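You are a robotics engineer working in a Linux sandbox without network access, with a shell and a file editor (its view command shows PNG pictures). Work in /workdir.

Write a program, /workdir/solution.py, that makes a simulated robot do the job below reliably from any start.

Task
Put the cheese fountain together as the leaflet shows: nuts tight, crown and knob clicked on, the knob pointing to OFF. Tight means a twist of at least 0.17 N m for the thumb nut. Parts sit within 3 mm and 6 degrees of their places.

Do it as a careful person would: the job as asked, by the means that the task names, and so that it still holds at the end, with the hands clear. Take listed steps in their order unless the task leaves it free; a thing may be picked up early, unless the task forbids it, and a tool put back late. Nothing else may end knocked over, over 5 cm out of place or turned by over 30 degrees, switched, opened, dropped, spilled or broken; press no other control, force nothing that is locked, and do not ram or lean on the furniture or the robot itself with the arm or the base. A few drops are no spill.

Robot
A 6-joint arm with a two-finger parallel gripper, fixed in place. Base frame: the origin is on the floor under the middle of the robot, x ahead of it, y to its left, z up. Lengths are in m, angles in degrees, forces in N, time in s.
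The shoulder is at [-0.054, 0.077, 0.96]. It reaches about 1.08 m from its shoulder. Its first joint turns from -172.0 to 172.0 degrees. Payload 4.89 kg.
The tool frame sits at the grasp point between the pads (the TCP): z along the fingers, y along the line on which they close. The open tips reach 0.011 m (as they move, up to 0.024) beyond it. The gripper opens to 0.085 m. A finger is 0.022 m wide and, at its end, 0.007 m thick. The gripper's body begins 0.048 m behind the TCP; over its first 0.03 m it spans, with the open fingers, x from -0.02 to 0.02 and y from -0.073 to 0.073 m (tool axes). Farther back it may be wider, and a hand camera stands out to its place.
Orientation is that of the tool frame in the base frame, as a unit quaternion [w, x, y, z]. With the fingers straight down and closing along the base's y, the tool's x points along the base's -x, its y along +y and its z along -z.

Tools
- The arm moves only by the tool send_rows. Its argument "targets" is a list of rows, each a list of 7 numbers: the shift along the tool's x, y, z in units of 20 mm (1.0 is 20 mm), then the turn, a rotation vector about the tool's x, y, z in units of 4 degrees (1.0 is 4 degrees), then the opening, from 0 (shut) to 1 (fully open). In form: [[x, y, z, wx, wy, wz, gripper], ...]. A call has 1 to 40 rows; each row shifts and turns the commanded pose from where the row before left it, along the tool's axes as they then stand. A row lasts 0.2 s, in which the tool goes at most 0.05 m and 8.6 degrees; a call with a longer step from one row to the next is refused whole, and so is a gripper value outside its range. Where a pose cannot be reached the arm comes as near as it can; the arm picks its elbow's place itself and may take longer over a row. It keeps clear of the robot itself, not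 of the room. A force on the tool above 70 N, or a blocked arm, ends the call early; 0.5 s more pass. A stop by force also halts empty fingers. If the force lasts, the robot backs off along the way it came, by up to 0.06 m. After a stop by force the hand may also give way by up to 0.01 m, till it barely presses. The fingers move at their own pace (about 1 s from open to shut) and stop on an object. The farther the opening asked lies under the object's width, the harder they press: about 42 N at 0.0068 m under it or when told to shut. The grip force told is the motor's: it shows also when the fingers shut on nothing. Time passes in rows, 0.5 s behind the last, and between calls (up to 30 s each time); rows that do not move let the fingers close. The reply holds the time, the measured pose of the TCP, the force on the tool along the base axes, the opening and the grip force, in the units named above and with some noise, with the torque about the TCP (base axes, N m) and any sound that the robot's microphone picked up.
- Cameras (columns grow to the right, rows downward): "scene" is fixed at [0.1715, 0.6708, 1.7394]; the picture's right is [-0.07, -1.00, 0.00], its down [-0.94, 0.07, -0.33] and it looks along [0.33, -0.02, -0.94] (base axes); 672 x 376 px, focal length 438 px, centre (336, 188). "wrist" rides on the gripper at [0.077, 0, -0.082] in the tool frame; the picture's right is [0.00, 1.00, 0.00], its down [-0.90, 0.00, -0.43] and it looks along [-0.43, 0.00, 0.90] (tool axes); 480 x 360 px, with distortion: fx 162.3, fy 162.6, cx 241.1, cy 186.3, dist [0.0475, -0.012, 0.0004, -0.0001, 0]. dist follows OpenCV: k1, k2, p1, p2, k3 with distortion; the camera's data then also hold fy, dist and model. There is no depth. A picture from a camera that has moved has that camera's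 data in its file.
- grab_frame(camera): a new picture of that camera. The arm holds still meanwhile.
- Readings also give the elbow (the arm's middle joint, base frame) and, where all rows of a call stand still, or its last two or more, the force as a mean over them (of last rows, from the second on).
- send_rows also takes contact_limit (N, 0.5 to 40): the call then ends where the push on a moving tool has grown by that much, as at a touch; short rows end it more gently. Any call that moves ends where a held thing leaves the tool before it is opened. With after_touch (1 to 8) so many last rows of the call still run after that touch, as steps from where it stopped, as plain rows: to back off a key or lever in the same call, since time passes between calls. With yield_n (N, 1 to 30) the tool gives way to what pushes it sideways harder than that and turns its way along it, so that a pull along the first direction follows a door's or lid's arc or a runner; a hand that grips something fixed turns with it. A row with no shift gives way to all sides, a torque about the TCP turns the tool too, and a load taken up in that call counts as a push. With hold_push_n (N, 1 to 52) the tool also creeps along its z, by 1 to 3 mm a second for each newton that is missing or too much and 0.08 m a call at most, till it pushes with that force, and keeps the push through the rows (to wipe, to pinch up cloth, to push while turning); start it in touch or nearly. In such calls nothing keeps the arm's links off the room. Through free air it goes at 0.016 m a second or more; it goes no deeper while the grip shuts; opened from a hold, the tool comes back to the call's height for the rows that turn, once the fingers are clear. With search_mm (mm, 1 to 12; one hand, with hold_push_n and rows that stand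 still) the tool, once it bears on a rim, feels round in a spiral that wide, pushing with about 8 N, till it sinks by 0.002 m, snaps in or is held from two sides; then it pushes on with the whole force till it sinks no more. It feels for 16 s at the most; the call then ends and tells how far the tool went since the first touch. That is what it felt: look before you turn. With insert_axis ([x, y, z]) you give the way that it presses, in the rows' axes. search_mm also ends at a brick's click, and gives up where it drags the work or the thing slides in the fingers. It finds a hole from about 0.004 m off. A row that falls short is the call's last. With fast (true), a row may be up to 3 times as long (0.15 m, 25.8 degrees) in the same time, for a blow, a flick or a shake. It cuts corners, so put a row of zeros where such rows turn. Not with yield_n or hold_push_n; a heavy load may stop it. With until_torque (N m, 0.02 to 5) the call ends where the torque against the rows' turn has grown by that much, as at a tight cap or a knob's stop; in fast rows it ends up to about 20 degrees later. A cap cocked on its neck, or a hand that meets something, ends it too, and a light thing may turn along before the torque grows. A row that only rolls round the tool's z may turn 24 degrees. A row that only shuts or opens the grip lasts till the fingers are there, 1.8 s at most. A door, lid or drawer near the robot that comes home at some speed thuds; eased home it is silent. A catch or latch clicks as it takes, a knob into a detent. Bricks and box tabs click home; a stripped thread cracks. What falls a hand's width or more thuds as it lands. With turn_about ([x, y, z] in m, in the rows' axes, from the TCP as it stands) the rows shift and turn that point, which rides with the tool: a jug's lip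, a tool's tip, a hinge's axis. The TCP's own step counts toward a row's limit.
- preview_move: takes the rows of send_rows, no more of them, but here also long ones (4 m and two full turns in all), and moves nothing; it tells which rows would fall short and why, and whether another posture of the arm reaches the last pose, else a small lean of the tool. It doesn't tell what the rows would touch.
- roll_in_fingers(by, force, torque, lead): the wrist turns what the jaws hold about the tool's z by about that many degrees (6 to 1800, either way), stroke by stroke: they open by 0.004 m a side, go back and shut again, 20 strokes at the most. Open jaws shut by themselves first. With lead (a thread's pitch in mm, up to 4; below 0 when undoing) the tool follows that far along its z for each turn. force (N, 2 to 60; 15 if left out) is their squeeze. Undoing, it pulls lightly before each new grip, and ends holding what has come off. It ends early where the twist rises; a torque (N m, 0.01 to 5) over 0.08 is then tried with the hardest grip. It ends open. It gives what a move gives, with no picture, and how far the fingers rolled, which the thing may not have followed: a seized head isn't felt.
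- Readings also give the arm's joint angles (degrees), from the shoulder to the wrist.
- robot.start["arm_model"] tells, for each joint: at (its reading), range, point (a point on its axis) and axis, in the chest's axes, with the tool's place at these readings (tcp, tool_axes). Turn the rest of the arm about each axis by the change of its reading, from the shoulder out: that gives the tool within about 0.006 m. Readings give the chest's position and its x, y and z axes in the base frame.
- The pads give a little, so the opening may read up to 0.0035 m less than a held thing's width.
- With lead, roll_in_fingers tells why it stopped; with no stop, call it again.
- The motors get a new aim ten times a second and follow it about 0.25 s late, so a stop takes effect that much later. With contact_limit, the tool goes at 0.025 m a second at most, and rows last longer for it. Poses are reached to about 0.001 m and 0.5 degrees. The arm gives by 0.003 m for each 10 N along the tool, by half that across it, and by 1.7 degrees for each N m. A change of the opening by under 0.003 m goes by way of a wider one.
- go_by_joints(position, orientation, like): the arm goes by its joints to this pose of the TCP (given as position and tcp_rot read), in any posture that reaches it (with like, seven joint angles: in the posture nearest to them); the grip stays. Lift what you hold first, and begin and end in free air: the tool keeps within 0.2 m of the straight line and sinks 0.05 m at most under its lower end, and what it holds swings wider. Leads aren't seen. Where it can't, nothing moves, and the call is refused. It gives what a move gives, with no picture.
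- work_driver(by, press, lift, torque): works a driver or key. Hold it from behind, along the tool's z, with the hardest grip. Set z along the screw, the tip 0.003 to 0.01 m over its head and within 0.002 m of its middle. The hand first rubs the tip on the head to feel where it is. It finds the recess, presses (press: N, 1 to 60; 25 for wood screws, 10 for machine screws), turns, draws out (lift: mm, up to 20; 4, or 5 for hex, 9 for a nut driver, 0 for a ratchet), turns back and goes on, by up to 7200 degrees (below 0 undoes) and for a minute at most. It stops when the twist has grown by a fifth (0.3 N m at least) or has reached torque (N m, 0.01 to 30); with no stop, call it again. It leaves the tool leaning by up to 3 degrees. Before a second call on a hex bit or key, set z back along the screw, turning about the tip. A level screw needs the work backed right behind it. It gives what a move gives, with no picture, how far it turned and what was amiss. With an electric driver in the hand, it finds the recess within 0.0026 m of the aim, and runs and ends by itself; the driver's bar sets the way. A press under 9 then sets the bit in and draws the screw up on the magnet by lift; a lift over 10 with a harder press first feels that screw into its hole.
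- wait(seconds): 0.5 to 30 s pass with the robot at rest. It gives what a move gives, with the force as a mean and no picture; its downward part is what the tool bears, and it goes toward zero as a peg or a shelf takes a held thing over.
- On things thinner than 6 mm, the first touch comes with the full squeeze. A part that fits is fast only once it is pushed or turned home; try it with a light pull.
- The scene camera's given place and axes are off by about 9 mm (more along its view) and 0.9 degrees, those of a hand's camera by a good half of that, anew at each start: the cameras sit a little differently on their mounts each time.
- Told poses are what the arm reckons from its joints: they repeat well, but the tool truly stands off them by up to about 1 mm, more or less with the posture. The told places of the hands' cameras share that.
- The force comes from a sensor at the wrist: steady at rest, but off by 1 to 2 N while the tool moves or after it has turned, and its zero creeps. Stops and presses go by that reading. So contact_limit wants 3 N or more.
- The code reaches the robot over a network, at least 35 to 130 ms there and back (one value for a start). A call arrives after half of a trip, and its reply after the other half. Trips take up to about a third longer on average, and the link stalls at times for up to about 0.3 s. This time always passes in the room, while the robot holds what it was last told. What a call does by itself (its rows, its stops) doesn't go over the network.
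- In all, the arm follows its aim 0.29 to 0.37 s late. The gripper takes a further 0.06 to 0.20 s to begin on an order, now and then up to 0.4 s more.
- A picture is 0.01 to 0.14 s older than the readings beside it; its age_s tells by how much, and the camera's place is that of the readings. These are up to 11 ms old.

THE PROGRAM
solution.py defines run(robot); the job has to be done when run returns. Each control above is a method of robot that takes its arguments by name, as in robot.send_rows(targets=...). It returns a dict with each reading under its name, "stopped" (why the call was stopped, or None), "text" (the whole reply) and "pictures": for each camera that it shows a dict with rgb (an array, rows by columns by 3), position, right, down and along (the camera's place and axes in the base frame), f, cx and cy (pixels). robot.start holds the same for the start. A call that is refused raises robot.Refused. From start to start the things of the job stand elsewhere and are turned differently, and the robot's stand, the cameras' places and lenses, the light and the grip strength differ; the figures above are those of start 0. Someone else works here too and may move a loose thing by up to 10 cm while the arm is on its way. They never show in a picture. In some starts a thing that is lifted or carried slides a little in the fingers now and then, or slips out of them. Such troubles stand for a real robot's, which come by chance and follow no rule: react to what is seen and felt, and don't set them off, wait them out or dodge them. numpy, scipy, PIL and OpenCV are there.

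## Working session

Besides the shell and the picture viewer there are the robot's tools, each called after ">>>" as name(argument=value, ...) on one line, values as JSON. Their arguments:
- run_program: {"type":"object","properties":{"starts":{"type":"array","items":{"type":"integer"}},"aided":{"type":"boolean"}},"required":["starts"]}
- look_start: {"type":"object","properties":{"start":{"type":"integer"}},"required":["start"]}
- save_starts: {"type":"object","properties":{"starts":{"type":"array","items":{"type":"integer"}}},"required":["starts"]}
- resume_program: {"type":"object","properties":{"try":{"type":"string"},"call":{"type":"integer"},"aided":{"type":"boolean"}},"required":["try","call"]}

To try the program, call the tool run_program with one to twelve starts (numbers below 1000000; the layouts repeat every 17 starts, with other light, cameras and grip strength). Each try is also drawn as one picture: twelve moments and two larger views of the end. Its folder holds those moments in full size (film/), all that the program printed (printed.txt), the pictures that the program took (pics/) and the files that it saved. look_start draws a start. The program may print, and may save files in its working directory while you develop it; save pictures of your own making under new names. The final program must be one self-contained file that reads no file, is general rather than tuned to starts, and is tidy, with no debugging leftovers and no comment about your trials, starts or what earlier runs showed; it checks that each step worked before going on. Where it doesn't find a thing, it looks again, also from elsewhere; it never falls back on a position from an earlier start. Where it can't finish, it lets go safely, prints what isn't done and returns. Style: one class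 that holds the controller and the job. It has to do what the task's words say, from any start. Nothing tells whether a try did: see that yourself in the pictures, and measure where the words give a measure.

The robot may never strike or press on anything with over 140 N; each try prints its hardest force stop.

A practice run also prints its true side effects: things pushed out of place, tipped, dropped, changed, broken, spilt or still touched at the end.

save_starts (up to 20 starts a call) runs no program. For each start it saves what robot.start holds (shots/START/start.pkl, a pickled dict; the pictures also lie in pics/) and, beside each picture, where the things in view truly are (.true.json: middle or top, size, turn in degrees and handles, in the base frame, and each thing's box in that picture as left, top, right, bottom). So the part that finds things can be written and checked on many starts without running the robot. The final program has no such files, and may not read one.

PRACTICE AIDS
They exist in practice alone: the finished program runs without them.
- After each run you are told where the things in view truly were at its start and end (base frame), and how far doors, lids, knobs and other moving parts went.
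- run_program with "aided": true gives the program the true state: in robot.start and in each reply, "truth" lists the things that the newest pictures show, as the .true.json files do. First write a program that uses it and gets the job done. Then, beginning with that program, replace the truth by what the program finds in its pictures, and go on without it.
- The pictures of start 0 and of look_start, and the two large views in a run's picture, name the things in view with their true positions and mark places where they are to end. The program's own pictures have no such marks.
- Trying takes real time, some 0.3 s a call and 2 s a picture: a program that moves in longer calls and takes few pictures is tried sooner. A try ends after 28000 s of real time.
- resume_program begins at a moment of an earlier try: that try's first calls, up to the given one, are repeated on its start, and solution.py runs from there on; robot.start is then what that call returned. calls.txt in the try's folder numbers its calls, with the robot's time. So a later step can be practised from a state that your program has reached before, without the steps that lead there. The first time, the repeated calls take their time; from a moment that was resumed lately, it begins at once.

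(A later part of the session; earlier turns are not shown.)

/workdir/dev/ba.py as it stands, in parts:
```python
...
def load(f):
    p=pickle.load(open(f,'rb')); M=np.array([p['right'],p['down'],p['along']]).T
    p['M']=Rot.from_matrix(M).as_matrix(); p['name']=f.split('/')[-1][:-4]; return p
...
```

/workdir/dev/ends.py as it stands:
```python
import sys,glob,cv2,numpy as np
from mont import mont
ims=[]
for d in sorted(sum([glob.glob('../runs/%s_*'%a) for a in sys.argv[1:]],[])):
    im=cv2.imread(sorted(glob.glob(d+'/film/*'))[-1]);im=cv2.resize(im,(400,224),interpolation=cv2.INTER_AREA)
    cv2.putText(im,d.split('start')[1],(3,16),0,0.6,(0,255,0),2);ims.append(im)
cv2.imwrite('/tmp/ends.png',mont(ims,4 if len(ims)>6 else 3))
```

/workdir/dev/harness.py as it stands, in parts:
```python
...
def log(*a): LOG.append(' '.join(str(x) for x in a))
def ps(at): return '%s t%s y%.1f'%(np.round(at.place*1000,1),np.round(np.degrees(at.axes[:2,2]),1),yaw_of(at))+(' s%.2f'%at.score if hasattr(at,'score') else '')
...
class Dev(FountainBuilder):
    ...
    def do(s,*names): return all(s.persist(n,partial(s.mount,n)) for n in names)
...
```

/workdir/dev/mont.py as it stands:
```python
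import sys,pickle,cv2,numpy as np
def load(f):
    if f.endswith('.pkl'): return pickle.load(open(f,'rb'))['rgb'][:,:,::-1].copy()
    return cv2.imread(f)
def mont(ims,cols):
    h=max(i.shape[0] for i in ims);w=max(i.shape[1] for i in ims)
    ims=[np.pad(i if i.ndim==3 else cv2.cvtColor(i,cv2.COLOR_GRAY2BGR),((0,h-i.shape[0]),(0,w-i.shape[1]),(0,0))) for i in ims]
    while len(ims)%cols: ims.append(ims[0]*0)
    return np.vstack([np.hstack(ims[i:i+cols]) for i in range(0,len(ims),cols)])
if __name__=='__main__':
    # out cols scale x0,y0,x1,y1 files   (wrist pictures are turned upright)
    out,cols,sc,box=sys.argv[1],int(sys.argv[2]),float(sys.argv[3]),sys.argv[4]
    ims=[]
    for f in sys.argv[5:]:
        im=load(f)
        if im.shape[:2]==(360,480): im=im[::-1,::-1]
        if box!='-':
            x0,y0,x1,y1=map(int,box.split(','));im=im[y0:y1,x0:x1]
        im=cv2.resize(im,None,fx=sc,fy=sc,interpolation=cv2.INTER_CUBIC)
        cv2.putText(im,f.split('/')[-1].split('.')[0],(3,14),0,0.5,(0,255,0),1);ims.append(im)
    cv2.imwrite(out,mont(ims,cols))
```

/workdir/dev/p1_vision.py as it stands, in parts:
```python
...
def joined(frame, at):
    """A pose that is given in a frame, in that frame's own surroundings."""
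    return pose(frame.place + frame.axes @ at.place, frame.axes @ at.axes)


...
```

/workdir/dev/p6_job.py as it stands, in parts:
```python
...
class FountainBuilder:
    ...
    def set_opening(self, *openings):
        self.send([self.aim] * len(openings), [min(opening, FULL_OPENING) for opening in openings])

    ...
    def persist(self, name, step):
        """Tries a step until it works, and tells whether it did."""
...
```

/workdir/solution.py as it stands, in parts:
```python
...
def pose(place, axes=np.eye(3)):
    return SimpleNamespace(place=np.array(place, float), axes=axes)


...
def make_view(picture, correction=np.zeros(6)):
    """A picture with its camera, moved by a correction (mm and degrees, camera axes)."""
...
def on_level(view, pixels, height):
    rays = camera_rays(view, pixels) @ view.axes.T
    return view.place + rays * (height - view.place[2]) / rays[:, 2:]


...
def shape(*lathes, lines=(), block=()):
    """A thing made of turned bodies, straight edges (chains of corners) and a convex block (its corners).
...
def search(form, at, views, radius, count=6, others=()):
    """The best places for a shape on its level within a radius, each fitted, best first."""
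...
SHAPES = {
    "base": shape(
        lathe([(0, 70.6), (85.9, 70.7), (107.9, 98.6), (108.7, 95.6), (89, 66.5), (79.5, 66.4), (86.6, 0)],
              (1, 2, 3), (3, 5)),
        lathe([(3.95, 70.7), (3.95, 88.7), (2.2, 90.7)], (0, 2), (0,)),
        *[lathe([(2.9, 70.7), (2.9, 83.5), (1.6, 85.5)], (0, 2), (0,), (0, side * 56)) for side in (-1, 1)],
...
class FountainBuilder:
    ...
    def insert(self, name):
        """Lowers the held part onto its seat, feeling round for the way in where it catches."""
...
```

```bash
cd /workdir; ls runs/032_start6465/pics/*scene.png; python3 - <<'E'
import glob,cv2,numpy as np,json,sys
sys.path.insert(0,'.')
import solution as S
ims=[]
for f in sorted(glob.glob('runs/032_start6465/pics/*scene.png')):
    j=json.load(open(f.replace('.png','.json'))); im=cv2.imread(f)
    j['rgb']=im[...,::-1]
    v=S.make_view(j); bowl=S.shape(S.SHAPES['base'].lathes[0])
    fs=S.search(bowl,S.pose(S.on_level(v,v.centre,S.TABLE_HEIGHT)[0]),[v],0.45,3)
    print(f,[(x.place.round(3).tolist(),round(x.score,3)) for x in fs])
    ims.append(im)
cv2.imwrite('/tmp/s.png',np.hstack(ims[1:3]))
E
cd dev; python3 ends.py 032
```

```text
runs/032_start6465/pics/000_scene.png
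runs/032_start6465/pics/002_scene.png
runs/032_start6465/pics/005_scene.png
runs/032_start6465/pics/000_scene.png [([0.467, 0.65, 0.74], np.float64(0.32)), ([0.807, 0.306, 0.74], np.float64(0.236)), ([0.89, 0.513, 0.74], np.float64(0.184))]
runs/032_start6465/pics/002_scene.png [([0.451, 0.553, 0.74], np.float64(0.264)), ([0.443, 0.562, 0.74], np.float64(0.262)), ([0.437, 0.542, 0.74], np.float64(0.228))]
runs/032_start6465/pics/005_scene.png [([0.467, 0.651, 0.74], np.float64(0.573)), ([0.467, 0.651, 0.74], np.float64(0.572)), ([0.394, 0.454, 0.74], np.float64(0.317))]
```

View /tmp/s.png

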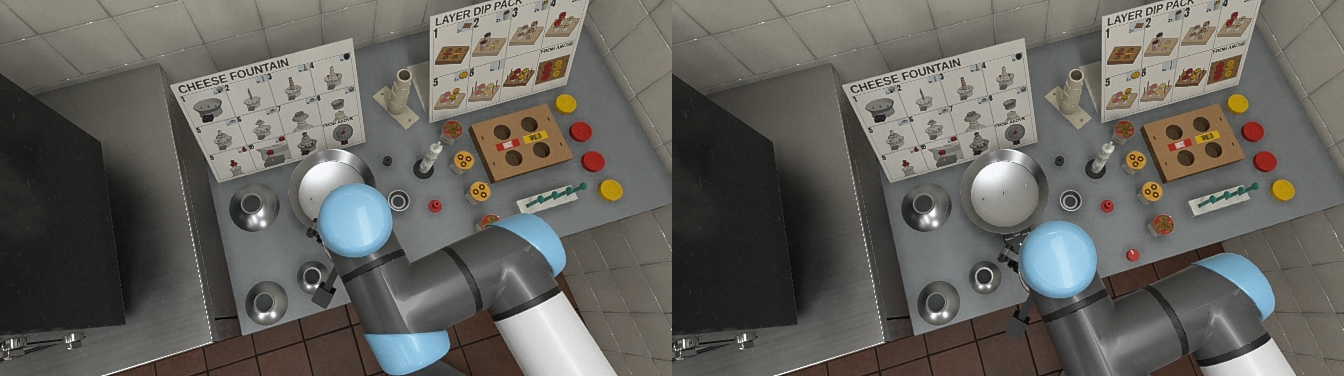

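View /tmp/ends.png

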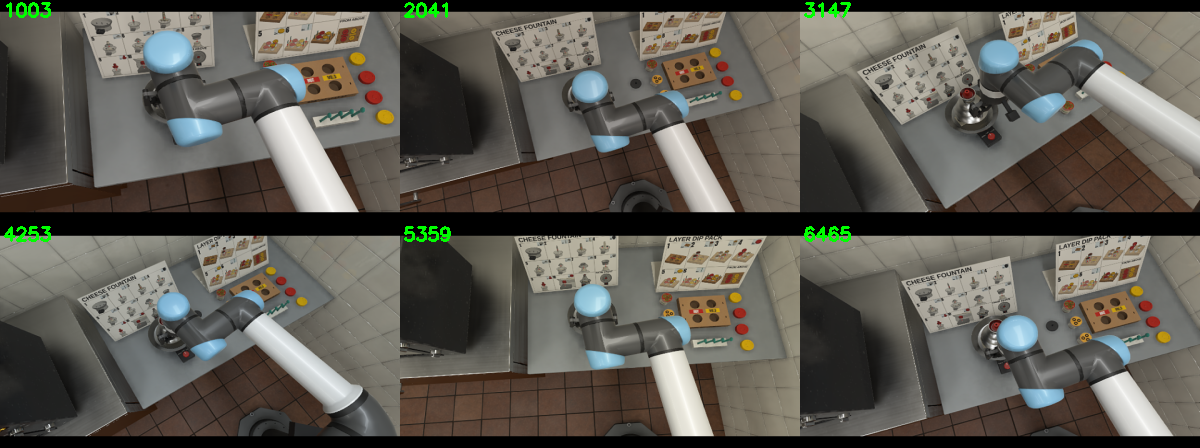

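```bash
cd /workdir/dev; ls; cat build.py; cat x9.py; for f in x*.py; do echo "== $f: $(wc -l < $f)"; done; grep -l "drop" x*.py
```

```text
D
L
S
T
ba.py
build.py
ctl.py
dry.py
dry2.py
e1.py
e2.py
e3.py
e4.py
e5.py
e6.py
e7.py
ed.py
ends.py
final_v1.py
geo.py
harness.py
lib.py
m10.py
m11.py
m12.py
m13.py
m14.py
m15.py
m16.py
m17.py
m18.py
m19.py
m2.py
m20.py
m21.py
m22.py
m23.py
m24.py
m25.py
m26.py
m3.py
m30.py
m31.py
m32.py
m33.py
m34.py
m35.py
m36.py
m37.py
m38.py
m4.py
m5.py
m6.py
m7.py
m8.py
m9.py
meas.py
mont.py
names.py
old
old_p2_flight.txt
p1_vision.py
p2_edges.py
p3_parts.py
p4_arm.py
p5_room.py
p6_job.py
show.py
x1.py
x10.py
x11.py
x12.py
x2.py
x3.py
x4.py
x5.py
x6.py
x7.py
x8.py
x9.py
xcommon.py
# build.py experiment.py [run mark]
import sys,glob,pickle,base64,os
os.chdir(os.path.dirname(os.path.abspath(__file__)))
src=''.join(open(f).read() for f in sorted(glob.glob('p[0-9]_*.py')))
if len(sys.argv)>1:
    st=None
    if len(sys.argv)>2:
        d=glob.glob('../runs/'+sys.argv[2]+('' if '_' in sys.argv[2] else '*'))[0];st=pickle.load(open(d+'/rec.pkl','rb'))['states'][sys.argv[3]];print('resume',d[8:],'call',pickle.loads(base64.b64decode(st))[0])
    src+=open('harness.py').read()+'STATE=%r\n'%st+open(sys.argv[1]).read()
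compile(src,'solution.py','exec');open('../solution.py','w').write(src)
def experiment(s):
    s.build()
== x1.py: 32
== x10.py: 18
== x11.py: 11
== x12.py: 11
== x2.py: 12
== x3.py: 24
== x4.py: 28
== x5.py: 29
== x6.py: 22
== x7.py: 6
== x8.py: 6
== x9.py: 2
== xcommon.py: 8
x11.py
```

```bash
cd /workdir/dev; cat harness.py; for f in x10.py x11.py x12.py; do echo "== $f"; cat $f; done; cat L T; ls ../runs | tail -n 60 | tr '\n' ' '
```

```text
import pickle,base64,re,time,traceback,sys
np.set_printoptions(precision=2,suppress=True,linewidth=200)
STOPON=();LOG=[];REC={'views':{},'fits':[],'states':{}};CALL=[0]
def log(*a): LOG.append(' '.join(str(x) for x in a))
def ps(at): return '%s t%s y%.1f'%(np.round(at.place*1000,1),np.round(np.degrees(at.axes[:2,2]),1),yaw_of(at))+(' s%.2f'%at.score if hasattr(at,'score') else '')
class Spy:
    def __init__(s,r): s.r=r;s.start=r.start;s.Refused=r.Refused;s.truth=None
    def __getattr__(s,n):
        def f(**k):
            o=getattr(s.r,n)(**k);CALL[0]+=1
            fr=sys._getframe(1);names=[]
            while fr and len(names)<4 and fr.f_code.co_name!='run': names.append(fr.f_code.co_name);fr=fr.f_back
            if o.get('truth'): s.truth=o['truth']
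            if 'position' in o:
                log('#%d'%CALL[0],'%.0fs'%o['t'],'<'.join(x for x in names if x!='send'),len(k.get('targets',[])),{a:b for a,b in k.items() if a not in('targets','insert_axis')} or '',np.round(np.array(o['position'])*1000,1),'F',o.get('mean force',o['force']),'T',o['wrist_torque'],'w%.1f g%.0f'%(o['grip_width']*1000,o['grasp_force']),(o['stopped'] or '').replace('the force on the tool changed by as much as was asked','CONTACT').split('; the commanded')[0],{a:b for a,b in o.items() if a not in('stopped','text','t','position','tcp_rot','force','mean force','wrist_torque','grip_width','grasp_force','joint angles','truth','pictures','elbow','chest position','chest axes') and 'joints allow' not in a and 'stopped' not in a} or '')
                REC.setdefault('text',{})[CALL[0]]=o['text']
            elif n=='grab_frame':
                REC.setdefault('truth',{})[CALL[0]]=o.get('truth')
            return o
        return f
_make_view=make_view
def make_view(p,*a):
    v=_make_view(p,*a);v.call=CALL[0];flush(10);LIVE.append(v);return v
LIVE=[]
def flush(keep=0):
    while len(LIVE)>(keep if CALL[0]<22 else 0):
        v=LIVE.pop(0);REC['views'][v.call]={k:(cv2.imencode('.png',x)[1] if k=='rgb' else cv2.imencode('.png',(x*255).astype(np.uint8))[1] if k=='clear' else x) for k,x in v.__dict__.items() if k not in('tone','grain')}
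_fit=fit
def fit(form,at,views,*a,**k):
    r=_fit(form,at,views,*a,**k);who=sys._getframe(1).f_code.co_name
    kind=[n for n,f in SHAPES.items() if f is form]+['base']*(who=='see_fountain')
    if kind and not(who=='see_held' and a[0][0]==1) and who not in('standing','search','find_upright','settled','<listcomp>','<genexpr>'):
        REC['fits'].append((kind[0],r.place,r.axes,[v.call for v in views],r.score,who));log('   fit',who,kind[0],[v.call for v in views],ps(r),'d',np.round((r.place-at.place)*1000,1))
    return r
KEEP=('aim','opening','correction','things','room','held','hold','in_hand','stood','fitted','failed','done','extra')
class Dev(FountainBuilder):
    def __init__(s,robot,state=None):
        super().__init__(Spy(robot));s.extra={}
        if state:
            n,d=pickle.loads(base64.b64decode(state));s.__dict__.update(d);CALL[0]=n
    def mark(s,name):
        REC['states'][name]=base64.b64encode(pickle.dumps((CALL[0],{k:getattr(s,k) for k in KEEP if hasattr(s,k)}))).decode();log('== MARK',name,CALL[0])
    def tell(s,name):
        s.true({'large tier':'large','medium tier':'medium','small tier':'small'}.get(name,kind_of(name)),'fountain base')
    def true(s,*names):
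        for t in s.robot.truth or []:
            if any(n in t['name'] for n in names): log('   TRUE',t['name'],t['centre'],'yaw',t['yaw'],'tilt',t['tilt'],t['foot_top_z'])
    def report(s,name,e):
        log('ERROR',name,e)
        if not isinstance(e,RuntimeError): log(traceback.format_exc())
        s.look();make_view(s.robot.grab_frame(camera='scene')['pictures']['scene']);s.tell(name);s.mark('error%d'%CALL[0])
        if any(w in str(e) for w in STOPON): raise KeyboardInterrupt(str(e))
    def see_held(s,v):
        a=s.in_hand;super().see_held(v);d=(s.in_hand.place-a.place)*1000;r=turn_vector(s.in_hand.axes@a.axes.T)
        if np.linalg.norm(d)>1.6 or np.linalg.norm(r)>2.5: log('SLID',s.held,v.call,np.round(d,1),np.round(r,1));s.tell(s.held)
    def look(s,*a):
        v=super().look(*a);v.drift=np.r_[(s.tool.place-s.aim.place)*1000,turn_vector(s.tool.axes@s.aim.axes.T)];return v
    def send(s,*a,**k):
        y=yaw_of(s.aim);r=super().send(*a,**k)
        if 'until_torque' in k and (not r or s.opening==0): log('TWIST',k['until_torque'],'firm' if s.opening==0 else 'light','turned %.0f'%wrap(y-yaw_of(s.tool)),'free' if r else 'STOP','g%.0f'%s.reply['grasp_force'],'Tz',s.reply['wrist_torque'][2],[t['yaw'] for t in s.robot.truth or [] if t['name']=='thumb nut' and np.linalg.norm(t['centre']-s.tool.place)<.04])
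        return r
    def let_go(s):
        log('LETGO',s.held,np.round(((s.part().place-s.seat_of(s.held).place)@turn(yaw_of(s.tool)*UP))*1000,1));super().let_go()
    def persist(s,name,step):
        def step2(a):
            try: step(a)
            except Exception as e: s.report(name,e);raise
        s.mark('before '+name);r=super().persist(name,step2)
        if name=='base':
            for n,a in s.things.items(): log('THING',n,ps(a))
        if name in SEATS:
            s.tell(name)
            if name in s.things: log('CHECK',name,r,'%.0fs'%s.reply['t'],ps(seen_from(s.seat_of(name),s.things[name])))
        return r
    def do(s,*names): return all(s.persist(n,partial(s.mount,n)) for n in names)
    def find_stray(s,name,*a):
        super().find_stray(name,*a);log('STRAY',name,name in s.things and (ps(s.things[name]),round(tilt_of(s.things[name])),np.round(middle_of(shape_of(name),s.things[name])*1000)));s.tell(name)
    def plan_righting(s,name):
        s.mark('right%d'%CALL[0]);one=super().plan_righting(name);at=s.things[name]
        log('RIGHT',name,'tilt %.0f w%.0f p%.0f least %d'%(tilt_of(at),one.width*1000,180-tilt_of(joined(at,one)),least_tilt(name,one)));return one
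_looks_right=looks_right
def looks_right(kind,at,views):
    r=_looks_right(kind,at,views)
    if len(views)<4: log('LOOKS',kind,r,[v.call for v in views],ps(at),round(tilt_of(at)));REC['fits'].append((kind,at.place,at.axes,[v.call for v in views],at.score,'looks'))
    return r
def run(robot):
    d=Dev(robot,STATE)
    try: experiment(d)
    except BaseException: log(traceback.format_exc());print(traceback.format_exc()[-200:])
    d.mark('end')
    open('log.txt','w').write('\n'.join(LOG)+'\n')
    flush();import resource;open('log.txt','a').write('MEM %d CPU %d\n'%(resource.getrusage(0).ru_maxrss/1000,time.process_time()))
    pickle.dump(REC,open('rec.pkl','wb'))
== x10.py
def tip(s,name,angle,axis=1,spot=None,pitch=None):
    "lay a part over on purpose"
    one=s.plan_grasp(name)[0];s.pick(name,one)
    at=s.plan_setting_down(name,one,angle)
    if not at: raise RuntimeError('no plan')
    s.travel(s.tool_at(shifted(at,0.05*UP)));s.slide(s.tool_at(at),contact_limit=5);s.hold.back=-0.04*UP;s.mark('tip '+name);s.let_go();s.stand_back();log('TIPPED',name);del s.things[name]
def right(s,name):
    def step(attempt):
        s.stand_back();s.look_round(attempt,name);s.fetch(name);s.put_down(s.stood);s.look()
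    r=s.persist(name,step);log('RIGHTED',name,r);s.tell(name);s.stand_back()
def experiment(s):
    s.persist('base',s.survey)
    for name,angle in PLAN:
        try: tip(s,name,angle)
        except RuntimeError as e: log('TIPFAIL',name,e);s.stand_back();continue
        right(s,name)
ATTEMPTS=3
PLAN=[('auger',85),('tower',88),('small tier',100),('knob',80),('crown',80),('medium tier',115),('large tier',120),('bearing',85),('nut 1',80)]
== x11.py
DROPPED=set()
def experiment(s):
    work=s.see_work
    skip=['auger','tower','nut 1','nut 2','large tier'] if s.home.place[0]<0.1 else ['auger','tower','nut 1','medium tier'] if s.home.place[0]<0.35 else ['nut 1','nut 2','large tier','medium tier']
    def see_work(name,views):
        if name not in DROPPED and name not in skip:
            DROPPED.add(name);s.mark('drop '+name);log('TIPPED',name);s.set_opening(s.width+0.006);s.set_opening(0);s.held=None;raise RuntimeError('dropped')
        return work(name,views)
    s.see_work=see_work
    s.build()
ATTEMPTS=5
== x12.py
def experiment(s):
    dt=s.draw_tight
    def draw_tight(name,high,low):
        global TWISTS
        r=dt(name,high,low);log('CHECK nut')
        for k in range(3): dt(name,high,low)
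        for t in (0.45,0.6,0.8,1.1):
            log('CHECK nut');TWISTS=[t]*2;dt(name,high,low)
        return r
    s.draw_tight=draw_tight
    s.do('nut 1')
#!/bin/bash
# L run [from-pattern [to-pattern]]
d=/workdir/runs/$1; [ -d $d ] || d=$(ls -d /workdir/runs/$1* | head -1)
sed -e 's/<experiment//; s/  */ /g; s/\[ /[/g; s/ \]/]/g; s/, /,/g; s/contact_limit/cl/; s/stopped in row/row/' $d/log.txt | if [ -n "$2" ]; then sed -n "/$2/,/${3:-NOEND}/p"; else cat; fi | cut -c1-${W:-200}
#!/bin/bash
for d in /workdir/runs/$1_*; do echo "-- $(basename $d)"; W=140 /workdir/dev/L $(basename $d) | grep -E '^(TIP|STRAY|RIGHT|ERROR|SLID| TRUE)' | grep -vE 'fountain base|auger rest' | sed -E "s/\('[^']* (s0\.[0-9]*)'/\1/; s/array//; s/ yaw [-0-9.]*//; s/ \[0\.7[0-9]*,0\.[0-9]*\]$//; s/ TRUE [a-z ]*/T/; s/[()]//g" | awk '!s[$0]++' | cut -c1-70 | paste -sd'|' | sed 's/|TIPPED/\nTIPPED/g' | cut -c1-700; done
021_start5 021_start9 022_start12 022_start16 022_start5 023_start1 023_start12 023_start13 023_start15 023_start5 023_start9 024_start1 024_start12 024_start15 024_start3 024_start5 024_start9 025_start34 025_start40 025_start42 025_start46 025_start48 025_start50 026_start46 026_start50 026_start53 026_start58 026_start61 026_start64 027_start50 028_start103 028_start106 028_start107 028_start111 028_start113 028_start117 029_start204 029_start206 029_start207 029_start210 029_start211 029_start212 030_start214 030_start216 030_start218 030_start220 030_start40 030_start42 031_start314 031_start316 031_start318 031_start319 031_start320 031_start322 032_start1003 032_start2041 032_start3147 032_start4253 032_start5359 032_start6465 
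```

```bash
cd /workdir; grep -h "slipped out" runs/*/printed.txt | sort | uniq -c; grep -l "slipped out" runs/*/printed.txt; ls runs | wc -l
```

```text
      3 auger it slipped out of the fingers
      2 auger: it slipped out of the fingers
      5 bearing: it slipped out of the fingers
      4 crown: it slipped out of the fingers
      2 knob: it slipped out of the fingers
      7 large tier it slipped out of the fingers
      4 large tier: it slipped out of the fingers
      7 medium tier it slipped out of the fingers
      6 medium tier: it slipped out of the fingers
      8 nut 1 it slipped out of the fingers
      1 nut 1: it slipped out of the fingers
      6 nut 2 it slipped out of the fingers
      1 nut 2: it slipped out of the fingers
      4 small tier it slipped out of the fingers
      6 small tier: it slipped out of the fingers
      1 the crown slipped out of the fingers
      9 tower it slipped out of the fingers
      2 tower: it slipped out of the fingers
runs/015_start3/printed.txt
runs/017_start4/printed.txt
runs/017_start5/printed.txt
runs/018_start12/printed.txt
runs/018_start2/printed.txt
runs/018_start32/printed.txt
runs/019_start4/printed.txt
runs/019_start5/printed.txt
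runs/022_start16/printed.txt
runs/023_start1/printed.txt
runs/023_start12/printed.txt
runs/023_start13/printed.txt
runs/023_start15/printed.txt
runs/023_start5/printed.txt
runs/023_start9/printed.txt
runs/024_start1/printed.txt
runs/024_start12/printed.txt
runs/024_start15/printed.txt
runs/024_start3/printed.txt
runs/024_start5/printed.txt
runs/024_start9/printed.txt
runs/025_start42/printed.txt
runs/026_start46/printed.txt
runs/028_start107/printed.txt
runs/030_start40/printed.txt
runs/030_start42/printed.txt
runs/032_start2041/printed.txt
112
```

```bash
cd /workdir/dev; for r in 015_start3 017_start4 017_start5 018_start12 018_start2 018_start32 019_start4 019_start5 025_start42 026_start46 030_start40 030_start42; do echo "-- $r $(grep -c 'def experiment' ../runs/$r/solution.py) $(sed -n '/def experiment/,$p' ../runs/$r/solution.py | wc -l)"; W=130 ./L $r | grep -B1 "ERROR.*slipped" | grep -v '^--' | cut -c1-110 | head -8; done
```

```text
-- 015_start3 1 22
#153 330s travel<bring 22 [585.1 598.1 1040.9] F [-0.5,0.3,0.0] T [-0.04,-0.08,-0.03] w0.0 g20 row 13: the hel
ERROR the crown slipped out of the fingers 2241,0.136,1.3281]
-- 017_start4 1 6
#75 156s travel<bring<mount 23 [409.7 505.2 900.3] F [0.9,0.6,-0.8] T [-0.03,0.08,0.01] w0.0 g23 row 7: the he
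ERROR nut 1 it slipped out of the fingers
#101 200s travel<bring<mount 23 [431. 540.2 900.3] F [-0.1,-0.4,-0.2] T [0.06,-0.05,-0.02] w0.0 g23 row 10: th
ERROR nut 1 it slipped out of the fingers
-- 017_start5 1 6
#1400 1958s travel<bring<mount 20 [262.7 606.6 1077.3] F [-0.1,-0.9,1.6] T [-0.05,0.07,0.05] w0.0 g26 row 11: 
ERROR small tier it slipped out of the fingers
-- 018_start12 1 6
#275 780s travel<carry 20 [335.2 689.5 963.9] F [0.4,0.1,-0.9] T [0.08,0.0,0.02] w13.6 g1 row 7: the held thin
ERROR medium tier it slipped out of the fingers
-- 018_start2 1 6
-- 018_start32 1 6
#310 908s travel<carry 20 [276.4 603.4 1062.9] F [-0.4,-0.8,1.2] T [-0.01,-0.02,-0.01] w0.0 g21 row 10: the he
ERROR small tier it slipped out of the fingers
-- 019_start4 1 2
#327 811s slide<bring 14 {'cl': 5} [469.5 748.6 1025.2] F [-0.2,-0.1,0.3] T [-0.03,-0.01,-0.04] w9.6 g1 row 5:
ERROR large tier it slipped out of the fingers
#375 914s travel<carry 20 [278.6 707.4 1018.4] F [0.5,0.0,-0.2] T [-0.01,0.05,0.02] w0.0 g23 row 8: the held t
ERROR small tier it slipped out of the fingers
-- 019_start5 1 2
#47 112s travel<carry 21 [573.8 639.9 1169.6] F [3.2,0.4,-3.1] T [0.21,0.12,0.23] w0.0 g21 row 17: the held th
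ERROR tower it slipped out of the fingers
-- 025_start42 1 2
#67 152s travel<carry 16 [516.8 575. 894.3] F [-1.9,-0.4,0.6] T [0.03,-0.16,-0.07] w0.0 g24 row 8: the held th
ERROR nut 1 it slipped out of the fingers
#343 828s travel<carry 17 [477.8 892.5 1034.6] F [0.0,-0.5,1.7] T [-0.01,0.14,-0.01] w0.0 g23 row 8: the held 
ERROR large tier it slipped out of the fingers
-- 026_start46 1 2
#299 794s travel<carry 5 [317.3 694.2 827.7] F [0.7,-0.3,-0.8] T [0.09,-0.01,0.04] w3.2 g2 row 4: the held thi
ERROR medium tier it slipped out of the fingers
#349 915s slide<pick 8 {'cl': 10} [346. 554.8 826.] F [0.3,-0.1,-0.4] T [0.03,0.01,0.0] w0.0 g21 row 8: the he
ERROR small tier it slipped out of the fingers
-- 030_start40 1 2
#385 963s travel<carry 21 [365.2 913.1 899.4] F [0.1,0.2,-1.2] T [-0.01,-0.14,-0.08] w0.0 g16 row 9: the held 
ERROR large tier it slipped out of the fingers
-- 030_start42 1 2
#419 987s travel<carry 5 [399.9 776.5 826.3] F [0.2,-0.2,-0.2] T [0.04,0.01,0.03] w0.0 g27 row 5: the held thi
ERROR medium tier it slipped out of the fingers
#450 1071s slide<pick 8 {'cl': 10} [397. 777.9 820.] F [-0.5,0.6,0.5] T [-0.1,-0.04,-0.09] w0.0 g25 row 7: the
ERROR medium tier it slipped out of the fingerssed: can't read /workdir/runs/018_start2/log.txt: No such file or directory
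```

```bash
cd /workdir/dev; cat ../runs/019_start5/printed.txt | head; cat > x13.py <<'E'
DROPPED=set()
def experiment(s):
    send=s.send;rng=np.random.default_rng(int(s.home.place[0]*1e5)%9973)
    def send2(poses,openings=None,**k):
        who=[sys._getframe(i).f_code.co_name for i in (1,2)]
        if who==['travel','carry'] and s.held not in DROPPED:
            name=s.held;DROPPED.add(name);n=max(2,int(len(poses)*rng.uniform(0.2,0.9)))
            log('TIPPED',name,n,len(poses),ps(joined(poses[n-1],s.in_hand)));w=s.width;s.held=None
            send(poses[:n+1],[0]*(n-1)+[w+0.008]*2);s.set_opening(w+0.008);raise RuntimeError('dropped')
        return send(poses,openings,**k)
    s.send=send2
    s.persist('base',s.survey);print(s.do('auger','tower'));s.persist('hand',s.leave)
ATTEMPTS=5
E
python3 build.py x13.py
```

```text
tower it slipped out of the fingers
tower it is nowhere to be seen
tower it is nowhere to be seen
tower it is nowhere to be seen
tower it is nowhere to be seen
tower it is nowhere to be seen
tower it is nowhere to be seen
tower it is nowhere to be seen
Not done: tower, nut 1, nut 2, large tier, medium tier, small tier, crown, bearing, knob
```

>>> run_program(starts=[1003,2041,3147,316,318,322], aided=true)

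```text
start 1003: the program ran to its end; ended at 284 s after 123 calls; force stops 0; side effects: none; picture: runs/033_start1003/film.png
truly, at the start (base frame, m): fountain base middle [0.465, 0.741, 0.789], turned -45.0 degrees; auger middle [0.667, 0.576, 0.839], turned -48.0 degrees; fountain tower middle [0.698, 0.658, 0.824], turned -42.0 degrees; large fountain tier middle [0.387, 0.94, 0.758], turned -45.0 degrees; medium fountain tier middle [0.265, 0.866, 0.756], turned -44.0 degrees; small fountain tier middle [0.279, 0.708, 0.755], turned -46.0 degrees; auger bearing middle [0.584, 0.477, 0.757], turned 8.0 degrees; thumb nut middle [0.494, 0.497, 0.751], turned 20.0 degrees; thumb nut middle [0.494, 0.563, 0.751], turned 146.0 degrees; fountain crown middle [0.583, 0.628, 0.753], turned -60.0 degrees; heat knob middle [0.383, 0.575, 0.749], turned -103.0 degrees
truly, at the end (base frame, m): fountain base middle [0.465, 0.741, 0.789], turned -45.0 degrees; auger middle [0.482, 0.757, 0.9], turned -27.0 degrees; fountain tower middle [0.482, 0.759, 0.894], turned -46.0 degrees; large fountain tier middle [0.387, 0.94, 0.758], turned -45.0 degrees; medium fountain tier middle [0.265, 0.866, 0.756], turned -44.0 degrees; small fountain tier middle [0.279, 0.708, 0.755], turned -46.0 degrees; auger bearing middle [0.584, 0.477, 0.757], turned 8.0 degrees; thumb nut middle [0.494, 0.497, 0.751], turned 20.0 degrees; thumb nut middle [0.494, 0.563, 0.751], turned 146.0 degrees; fountain crown middle [0.583, 0.628, 0.753], turned -60.0 degrees; heat knob middle [0.383, 0.575, 0.749], turned -103.0 degrees; auger rest middle [0.668, 0.575, 0.754], turned -48.0 degrees
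truly, parts that move: mini oven timer dial turns from 0 (shut) to 270 (open) degrees: 0 at the start, 0 to 0 on the way, 0 at the end
auger: dropped
tower: dropped
True

start 2041: the program ran to its end; ended at 325 s after 131 calls; force stops 0; side effects: none; picture: runs/033_start2041/film.png
truly, at the start (base frame, m): fountain base middle [0.465, 0.67, 0.789], turned -45.0 degrees; auger middle [0.676, 0.517, 0.839], turned -76.0 degrees; fountain tower middle [0.747, 0.656, 0.824], turned 21.0 degrees; large fountain tier middle [0.361, 0.852, 0.758], turned -133.0 degrees; medium fountain tier middle [0.199, 0.75, 0.756], turned -63.0 degrees; small fountain tier middle [0.275, 0.631, 0.755], turned -50.0 degrees; auger bearing middle [0.607, 0.434, 0.757], turned 99.0 degrees; thumb nut middle [0.513, 0.396, 0.751], turned -112.0 degrees; thumb nut middle [0.383, 0.481, 0.751], turned -3.0 degrees; fountain crown middle [0.544, 0.508, 0.753], turned -41.0 degrees; heat knob middle [0.339, 0.562, 0.749], turned -136.0 degrees; mini oven temperature dial middle [-0.026, 0.934, 1.166], turned to 0.0 degrees (shut 0.0, open 270.0); mini oven timer dial middle [-0.026, 0.934, 1.03], turned to 0.0 degrees (shut 0.0, open 270.0)
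truly, at the end (base frame, m): fountain base middle [0.465, 0.67, 0.789], turned -45.0 degrees; auger middle [0.482, 0.687, 0.9], turned -52.0 degrees; fountain tower middle [0.481, 0.688, 0.894], turned -45.0 degrees; large fountain tier middle [0.361, 0.852, 0.758], turned -133.0 degrees; medium fountain tier middle [0.199, 0.75, 0.756], turned -63.0 degrees; small fountain tier middle [0.275, 0.631, 0.755], turned -50.0 degrees; auger bearing middle [0.607, 0.434, 0.757], turned 99.0 degrees; thumb nut middle [0.513, 0.396, 0.751], turned -112.0 degrees; thumb nut middle [0.383, 0.481, 0.751], turned -3.0 degrees; fountain crown middle [0.544, 0.508, 0.753], turned -41.0 degrees; heat knob middle [0.339, 0.562, 0.749], turned -136.0 degrees; auger rest middle [0.676, 0.517, 0.754], turned -76.0 degrees
truly, parts that move: mini oven temperature dial turns from 0 (shut) to 270 (open) degrees: 0 at the start, 0 to 0 on the way, 0 at the end; mini oven timer dial turns from 0 (shut) to 270 (open) degrees: 0 at the start, 0 to 0 on the way, 0 at the end
auger: dropped
tower: dropped
True

start 3147: the program ran to its end; ended at 437 s after 166 calls; force stops 0; side effects: none; picture: runs/033_start3147/film.png
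truly, at the start (base frame, m): fountain base middle [0.471, 0.757, 0.789], turned -43.0 degrees; auger middle [0.636, 0.573, 0.839], turned -40.0 degrees; fountain tower middle [0.752, 0.69, 0.824], turned -145.0 degrees; large fountain tier middle [0.365, 0.956, 0.758], turned -39.0 degrees; medium fountain tier middle [0.212, 0.817, 0.756], turned -51.0 degrees; small fountain tier middle [0.28, 0.711, 0.755], turned -45.0 degrees; auger bearing middle [0.561, 0.538, 0.757], turned 129.0 degrees; thumb nut middle [0.613, 0.483, 0.751], turned 42.0 degrees; thumb nut middle [0.506, 0.505, 0.751], turned 162.0 degrees; fountain crown middle [0.589, 0.634, 0.753], turned 134.0 degrees; heat knob middle [0.443, 0.493, 0.749], turned -14.0 degrees
truly, at the end (base frame, m): fountain base middle [0.471, 0.757, 0.789], turned -43.0 degrees; auger middle [0.487, 0.775, 0.9], turned -74.0 degrees; fountain tower middle [0.488, 0.775, 0.894], turned 137.0 degrees; large fountain tier middle [0.365, 0.956, 0.758], turned -39.0 degrees; medium fountain tier middle [0.212, 0.817, 0.756], turned -51.0 degrees; small fountain tier middle [0.28, 0.711, 0.755], turned -45.0 degrees; auger bearing middle [0.56, 0.537, 0.757], turned 128.0 degrees; thumb nut middle [0.61, 0.481, 0.751], turned 44.0 degrees; thumb nut middle [0.506, 0.505, 0.751], turned 162.0 degrees; fountain crown middle [0.589, 0.634, 0.753], turned 134.0 degrees; heat knob middle [0.443, 0.493, 0.749], turned -14.0 degrees; auger rest middle [0.637, 0.574, 0.754], turned -40.0 degrees
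auger: dropped
tower: dropped
True

start 316: the program ran to its end; ended at 842 s after 277 calls; force stops 0; side effects: none; picture: runs/033_start316/film.png
truly, at the start (base frame, m): fountain base middle [0.488, 0.746, 0.789], turned -48.0 degrees; auger middle [0.671, 0.615, 0.839], turned -48.0 degrees; fountain tower middle [0.766, 0.714, 0.824], turned -148.0 degrees; large fountain tier middle [0.338, 0.903, 0.758], turned -44.0 degrees; medium fountain tier middle [0.185, 0.812, 0.756], turned -165.0 degrees; small fountain tier middle [0.26, 0.697, 0.755], turned -46.0 degrees; auger bearing middle [0.347, 0.601, 0.757], turned 82.0 degrees; thumb nut middle [0.619, 0.667, 0.751], turned -117.0 degrees; thumb nut middle [0.494, 0.495, 0.751], turned 140.0 degrees; fountain crown middle [0.562, 0.571, 0.753], turned 73.0 degrees; heat knob middle [0.533, 0.448, 0.749], turned 76.0 degrees
truly, at the end (base frame, m): fountain base middle [0.488, 0.746, 0.789], turned -48.0 degrees; auger middle [0.506, 0.762, 0.9], turned -30.0 degrees; fountain tower middle [0.506, 0.763, 0.894], turned -49.0 degrees; large fountain tier middle [0.338, 0.903, 0.758], turned -44.0 degrees; medium fountain tier middle [0.185, 0.812, 0.756], turned -165.0 degrees; small fountain tier middle [0.26, 0.697, 0.755], turned -46.0 degrees; auger bearing middle [0.34, 0.621, 0.757], turned 66.0 degrees; thumb nut middle [0.627, 0.665, 0.752], turned -143.0 degrees; thumb nut middle [0.494, 0.495, 0.751], turned 140.0 degrees; fountain crown middle [0.562, 0.571, 0.753], turned 73.0 degrees; heat knob middle [0.533, 0.448, 0.749], turned 76.0 degrees; auger rest middle [0.673, 0.613, 0.754], turned -49.0 degrees
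truly, parts that move: mini oven timer dial turns from 0 (shut) to 270 (open) degrees: 0 at the start, 0 to 0 on the way, 0 at the end; mini oven temperature dial turns from 0 (shut) to 270 (open) degrees: 0 at the start, 0 to 0 on the way, 0 at the end
auger: dropped
auger: it is not where it was
tower: dropped
True

start 318: the program ran to its end; ended at 525 s after 195 calls; force stops 0; side effects: none; picture: runs/033_start318/film.png
truly, at the start (base frame, m): fountain base middle [0.525, 0.623, 0.789], turned -49.0 degrees; auger middle [0.693, 0.392, 0.839], turned -69.0 degrees; fountain tower middle [0.814, 0.555, 0.824], turned -36.0 degrees; large fountain tier middle [0.431, 0.824, 0.758], turned 137.0 degrees; medium fountain tier middle [0.281, 0.711, 0.756], turned 105.0 degrees; small fountain tier middle [0.348, 0.558, 0.755], turned -53.0 degrees; auger bearing middle [0.728, 0.49, 0.757], turned 162.0 degrees; thumb nut middle [0.561, 0.359, 0.751], turned -7.0 degrees; thumb nut middle [0.658, 0.46, 0.751], turned -134.0 degrees; fountain crown middle [0.625, 0.321, 0.753], turned 110.0 degrees; heat knob middle [0.557, 0.443, 0.749], turned -140.0 degrees; hot dip cup middle [0.67, 0.239, 0.774], turned 5.0 degrees
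truly, at the end (base frame, m): fountain base middle [0.525, 0.623, 0.789], turned -49.0 degrees; auger middle [0.544, 0.639, 0.9], turned -156.0 degrees; fountain tower middle [0.545, 0.639, 0.894], turned -49.0 degrees; large fountain tier middle [0.431, 0.824, 0.758], turned 137.0 degrees; medium fountain tier middle [0.281, 0.711, 0.756], turned 105.0 degrees; small fountain tier middle [0.348, 0.558, 0.755], turned -53.0 degrees; auger bearing middle [0.728, 0.49, 0.757], turned 162.0 degrees; thumb nut middle [0.561, 0.359, 0.751], turned -7.0 degrees; thumb nut middle [0.656, 0.465, 0.751], turned -133.0 degrees; fountain crown middle [0.625, 0.321, 0.753], turned 110.0 degrees; heat knob middle [0.557, 0.443, 0.749], turned -140.0 degrees; auger rest middle [0.693, 0.392, 0.754], turned -69.0 degrees
auger: dropped
tower: dropped
tower: it slipped out of the fingers
True

start 322: the program ran to its end; ended at 519 s after 183 calls; force stops 0; side effects: none; picture: runs/033_start322/film.png
truly, at the start (base frame, m): fountain base middle [0.36, 0.65, 0.789], turned -46.0 degrees; auger middle [0.529, 0.426, 0.839], turned -63.0 degrees; fountain tower middle [0.639, 0.561, 0.824], turned -111.0 degrees; large fountain tier middle [0.261, 0.841, 0.758], turned -36.0 degrees; medium fountain tier middle [0.111, 0.73, 0.756], turned -44.0 degrees; small fountain tier middle [0.218, 0.545, 0.755], turned -44.0 degrees; auger bearing middle [0.523, 0.574, 0.757], turned -141.0 degrees; thumb nut middle [0.393, 0.457, 0.751], turned 167.0 degrees; thumb nut middle [0.325, 0.44, 0.751], turned -138.0 degrees; fountain crown middle [0.47, 0.494, 0.753], turned -62.0 degrees; heat knob middle [0.445, 0.387, 0.749], turned 117.0 degrees
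truly, at the end (base frame, m): fountain base middle [0.36, 0.65, 0.789], turned -46.0 degrees; auger middle [0.378, 0.667, 0.9], turned -75.0 degrees; fountain tower middle [0.378, 0.668, 0.894], turned -46.0 degrees; large fountain tier middle [0.261, 0.841, 0.758], turned -36.0 degrees; medium fountain tier middle [0.111, 0.73, 0.756], turned -44.0 degrees; small fountain tier middle [0.218, 0.545, 0.755], turned -44.0 degrees; auger bearing middle [0.523, 0.574, 0.757], turned -141.0 degrees; thumb nut middle [0.393, 0.457, 0.751], turned 167.0 degrees; thumb nut middle [0.325, 0.44, 0.751], turned -138.0 degrees; fountain crown middle [0.47, 0.494, 0.753], turned -62.0 degrees; heat knob middle [0.445, 0.387, 0.749], turned 117.0 degrees; auger rest middle [0.529, 0.426, 0.754], turned -63.0 degrees
truly, parts that move: mini oven timer dial turns from 0 (shut) to 270 (open) degrees: 0 at the start, 0 to 0 on the way, 0 at the end
auger: dropped
tower: dropped
True
```

```bash
cd /workdir/dev; python3 build.py; cmp ../solution.py final_v1.py && echo plain; ./T 033
```

```text
plain
-- 033_start1003
TIPPED auger 5 14 [659.1 583.8 810.3] t[-0.3 0.3] y20.5|ERROR auger dropped|T[0.668,0.575,0.839] tilt 0|T[0.584,0.477,0.757] tilt 0|T[0.482,0.757,0.9] tilt 0 [0.81,0.991]
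TIPPED tower 10 21 [660. 674.5 1020.8] t[0.2 -0.] y47.4|ERROR tower dropped|T[0.672,0.669,0.824] tilt 0|STRAY tower s0.55,0,[671.,670.,826.]|SLID tower 112 [0. 0.2 1.6] [1.5 -0.5 1.6]|T[0.482,0.76,1.085] tilt 0 [1.001,1.17]|T[0.482,0.759,0.894] tilt 0 [0.81,0.978]
-- 033_start2041
TIPPED auger 11 14 [599.4 582.4 799.8] t[0.1 -0.2] y-2.5|ERROR auger dropped|T[0.601,0.582,0.83] tilt 0|STRAY auger s0.27,0,[600.,581.,831.]|T[0.607,0.434,0.757] tilt 0|T[0.482,0.687,0.9] tilt 0 [0.81,0.991]
TIPPED tower 3 5 [712. 659.8 779.8] t[-0.1 -0.1] y-257.5|ERROR tower dropped|T[0.714,0.658,0.824] tilt 0|STRAY tower s0.53,0,[713.,657.,824.]|T[0.481,0.688,0.894] tilt 0 [0.81,0.978]
-- 033_start3147
TIPPED auger 9 13 [584.3 644.7 805.6] t[-0.3 0.1] y36.1|ERROR auger dropped|T[0.598,0.54,0.753] tilt 90|T[0.56,0.537,0.757] tilt 0|STRAY auger s0.39,90,[598.,540.,752.]|RIGHT auger tilt 90 w27 p13 least 0|SLID auger 67 [1.4 -0. 1.9] [-0. 0.5 0.2]|T[0.474,0.608,0.873] tilt 0|STRAY auger s0.28,0,[475.,607.,830.]|T[0.475,0.607,0.83] tilt 0|SLID auger 101 [2.9 -1.1 2.7] [0.3 -0.2 -0.6]|T[0.476,0.607,0.866] tilt 1|T[0.487,0.775,0.9] tilt 0 [0.81,0.991]
TIPPED tower 3 6 [716.4 701.4 778.8] t[0.3 -0.2] y-245.8|ERROR tower dropped|T[0.734,0.688,0.824] tilt 0|STRAY tower s0.55,0,[734.,689.,823.]|SLID tower 155 [3.2 0.2 2.] [2.9 -0.6 3.]|T[0.487,0.776,1.083] tilt 1 [0.999,1.168]|SLID tower 158 [-0.4 -0.3 0.7] [2.9 -0.6 2.7]|T[0.488,0.775,0.916] tilt 0 [0.832,1.0]|T[0.488,0.775,0.894] tilt 0 [0.81,0.978]
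-- 033_start316
TIPPED auger 8 13 [626.6 654. 809.3] t[-0. -0.2] y24.1|ERROR auger dropped|T[0.603,0.663,0.819] tilt 38|T[0.347,0.601,0.757] tilt 0|STRAY auger s0.10,90,[605.,703.,753.]|T[0.603,0.661,0.819] tilt 39|STRAY nut 1 False|T[0.627,0.665,0.752] tilt 60|T[0.494,0.495,0.751] tilt 0|RIGHT auger tilt 90 w27 p6 least 10|ERROR auger it is not where it was|T[0.557,0.644,0.753] tilt 90|STRAY auger s0.32,90,[558.,644.,753.]|STRAY nut 1 s0.36,59,[627.,665.,752.]|RIGHT auger tilt 90 w27 p17 least 20|STRAY auger s0.46,90,[373.,552.,754.]|T[0.373,0.552,0.753] tilt 90|T[0.34,0.621,0.757] tilt 0|STRAY bearing s0.60,0,[340.,621.,757.]|RIGHT auger tilt 90 w27 p12 least 0|STRAY auger s0.26,0,[432.,565.,832.]|T[0.432
TIPPED tower 2 6 [750.9 715.7 779.9] t[-0.2 -0.2] y-231.9|ERROR tower dropped|T[0.761,0.713,0.824] tilt 0|STRAY tower s0.54,0,[760.,712.,825.]|T[0.506,0.763,0.894] tilt 0 [0.81,0.978]
-- 033_start318
TIPPED auger 6 14 [670.9 431.3 810.5] t[-0.2 0.] y13.8|ERROR auger dropped|T[0.613,0.478,0.753] tilt 90|T[0.728,0.49,0.757] tilt 0|STRAY auger s0.33,90,[613.,479.,754.]|RIGHT auger tilt 90 w27 p6 least 0|STRAY auger s0.24,0,[481.,448.,831.]|T[0.481,0.446,0.83] tilt 0|T[0.544,0.639,0.9] tilt 0 [0.81,0.991]
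TIPPED tower 4 5 [756.4 574.1 780.3] t[-0.2 -0.] y51.1|ERROR tower dropped|T[0.765,0.573,0.824] tilt 0|STRAY tower s0.58,0,[765.,575.,824.]|ERROR tower it slipped out of the fingers|STRAY tower s0.56,0,[764.,576.,824.]|SLID tower 184 [0.2 1.3 0.4] [2.7 -0.2 3.4]|T[0.545,0.64,1.087] tilt 0 [1.002,1.171]|T[0.545,0.639,0.894] tilt 0 [0.81,0.978]
-- 033_start322
TIPPED auger 7 14 [486.8 494.3 809.2] t[0.1 -0.4] y5.6|ERROR auger dropped|T[0.387,0.51,0.766] tilt 103|T[0.523,0.574,0.757] tilt 0|STRAY auger s0.37,103,[388.,510.,769.]|STRAY crown s0.56,0,[470.,494.,754.]|T[0.47,0.494,0.753] tilt 0|RIGHT auger tilt 103 w27 p30 least 0|SLID auger 83 [0.7 1.2 3.4] [-0.2 1.5 -0.6]|T[0.388,0.51,0.807] tilt 103|SLID auger 85 [0.4 -0.9 -2.1] [-0.2 -1. 0.3]|T[0.215,0.656,0.875] tilt 1|STRAY auger s0.25,0,[215.,655.,831.]|T[0.215,0.656,0.83] tilt 0|T[0.378,0.666,0.9] tilt 0 [0.81,0.991]
TIPPED tower 2 5 [611.5 572. 780.2] t[-0.1 -0.] y-194.0|ERROR tower dropped|T[0.619,0.577,0.824] tilt 0|STRAY tower s0.55,0,[618.,577.,825.]|T[0.378,0.668,0.894] tilt 0 [0.81,0.978]
```

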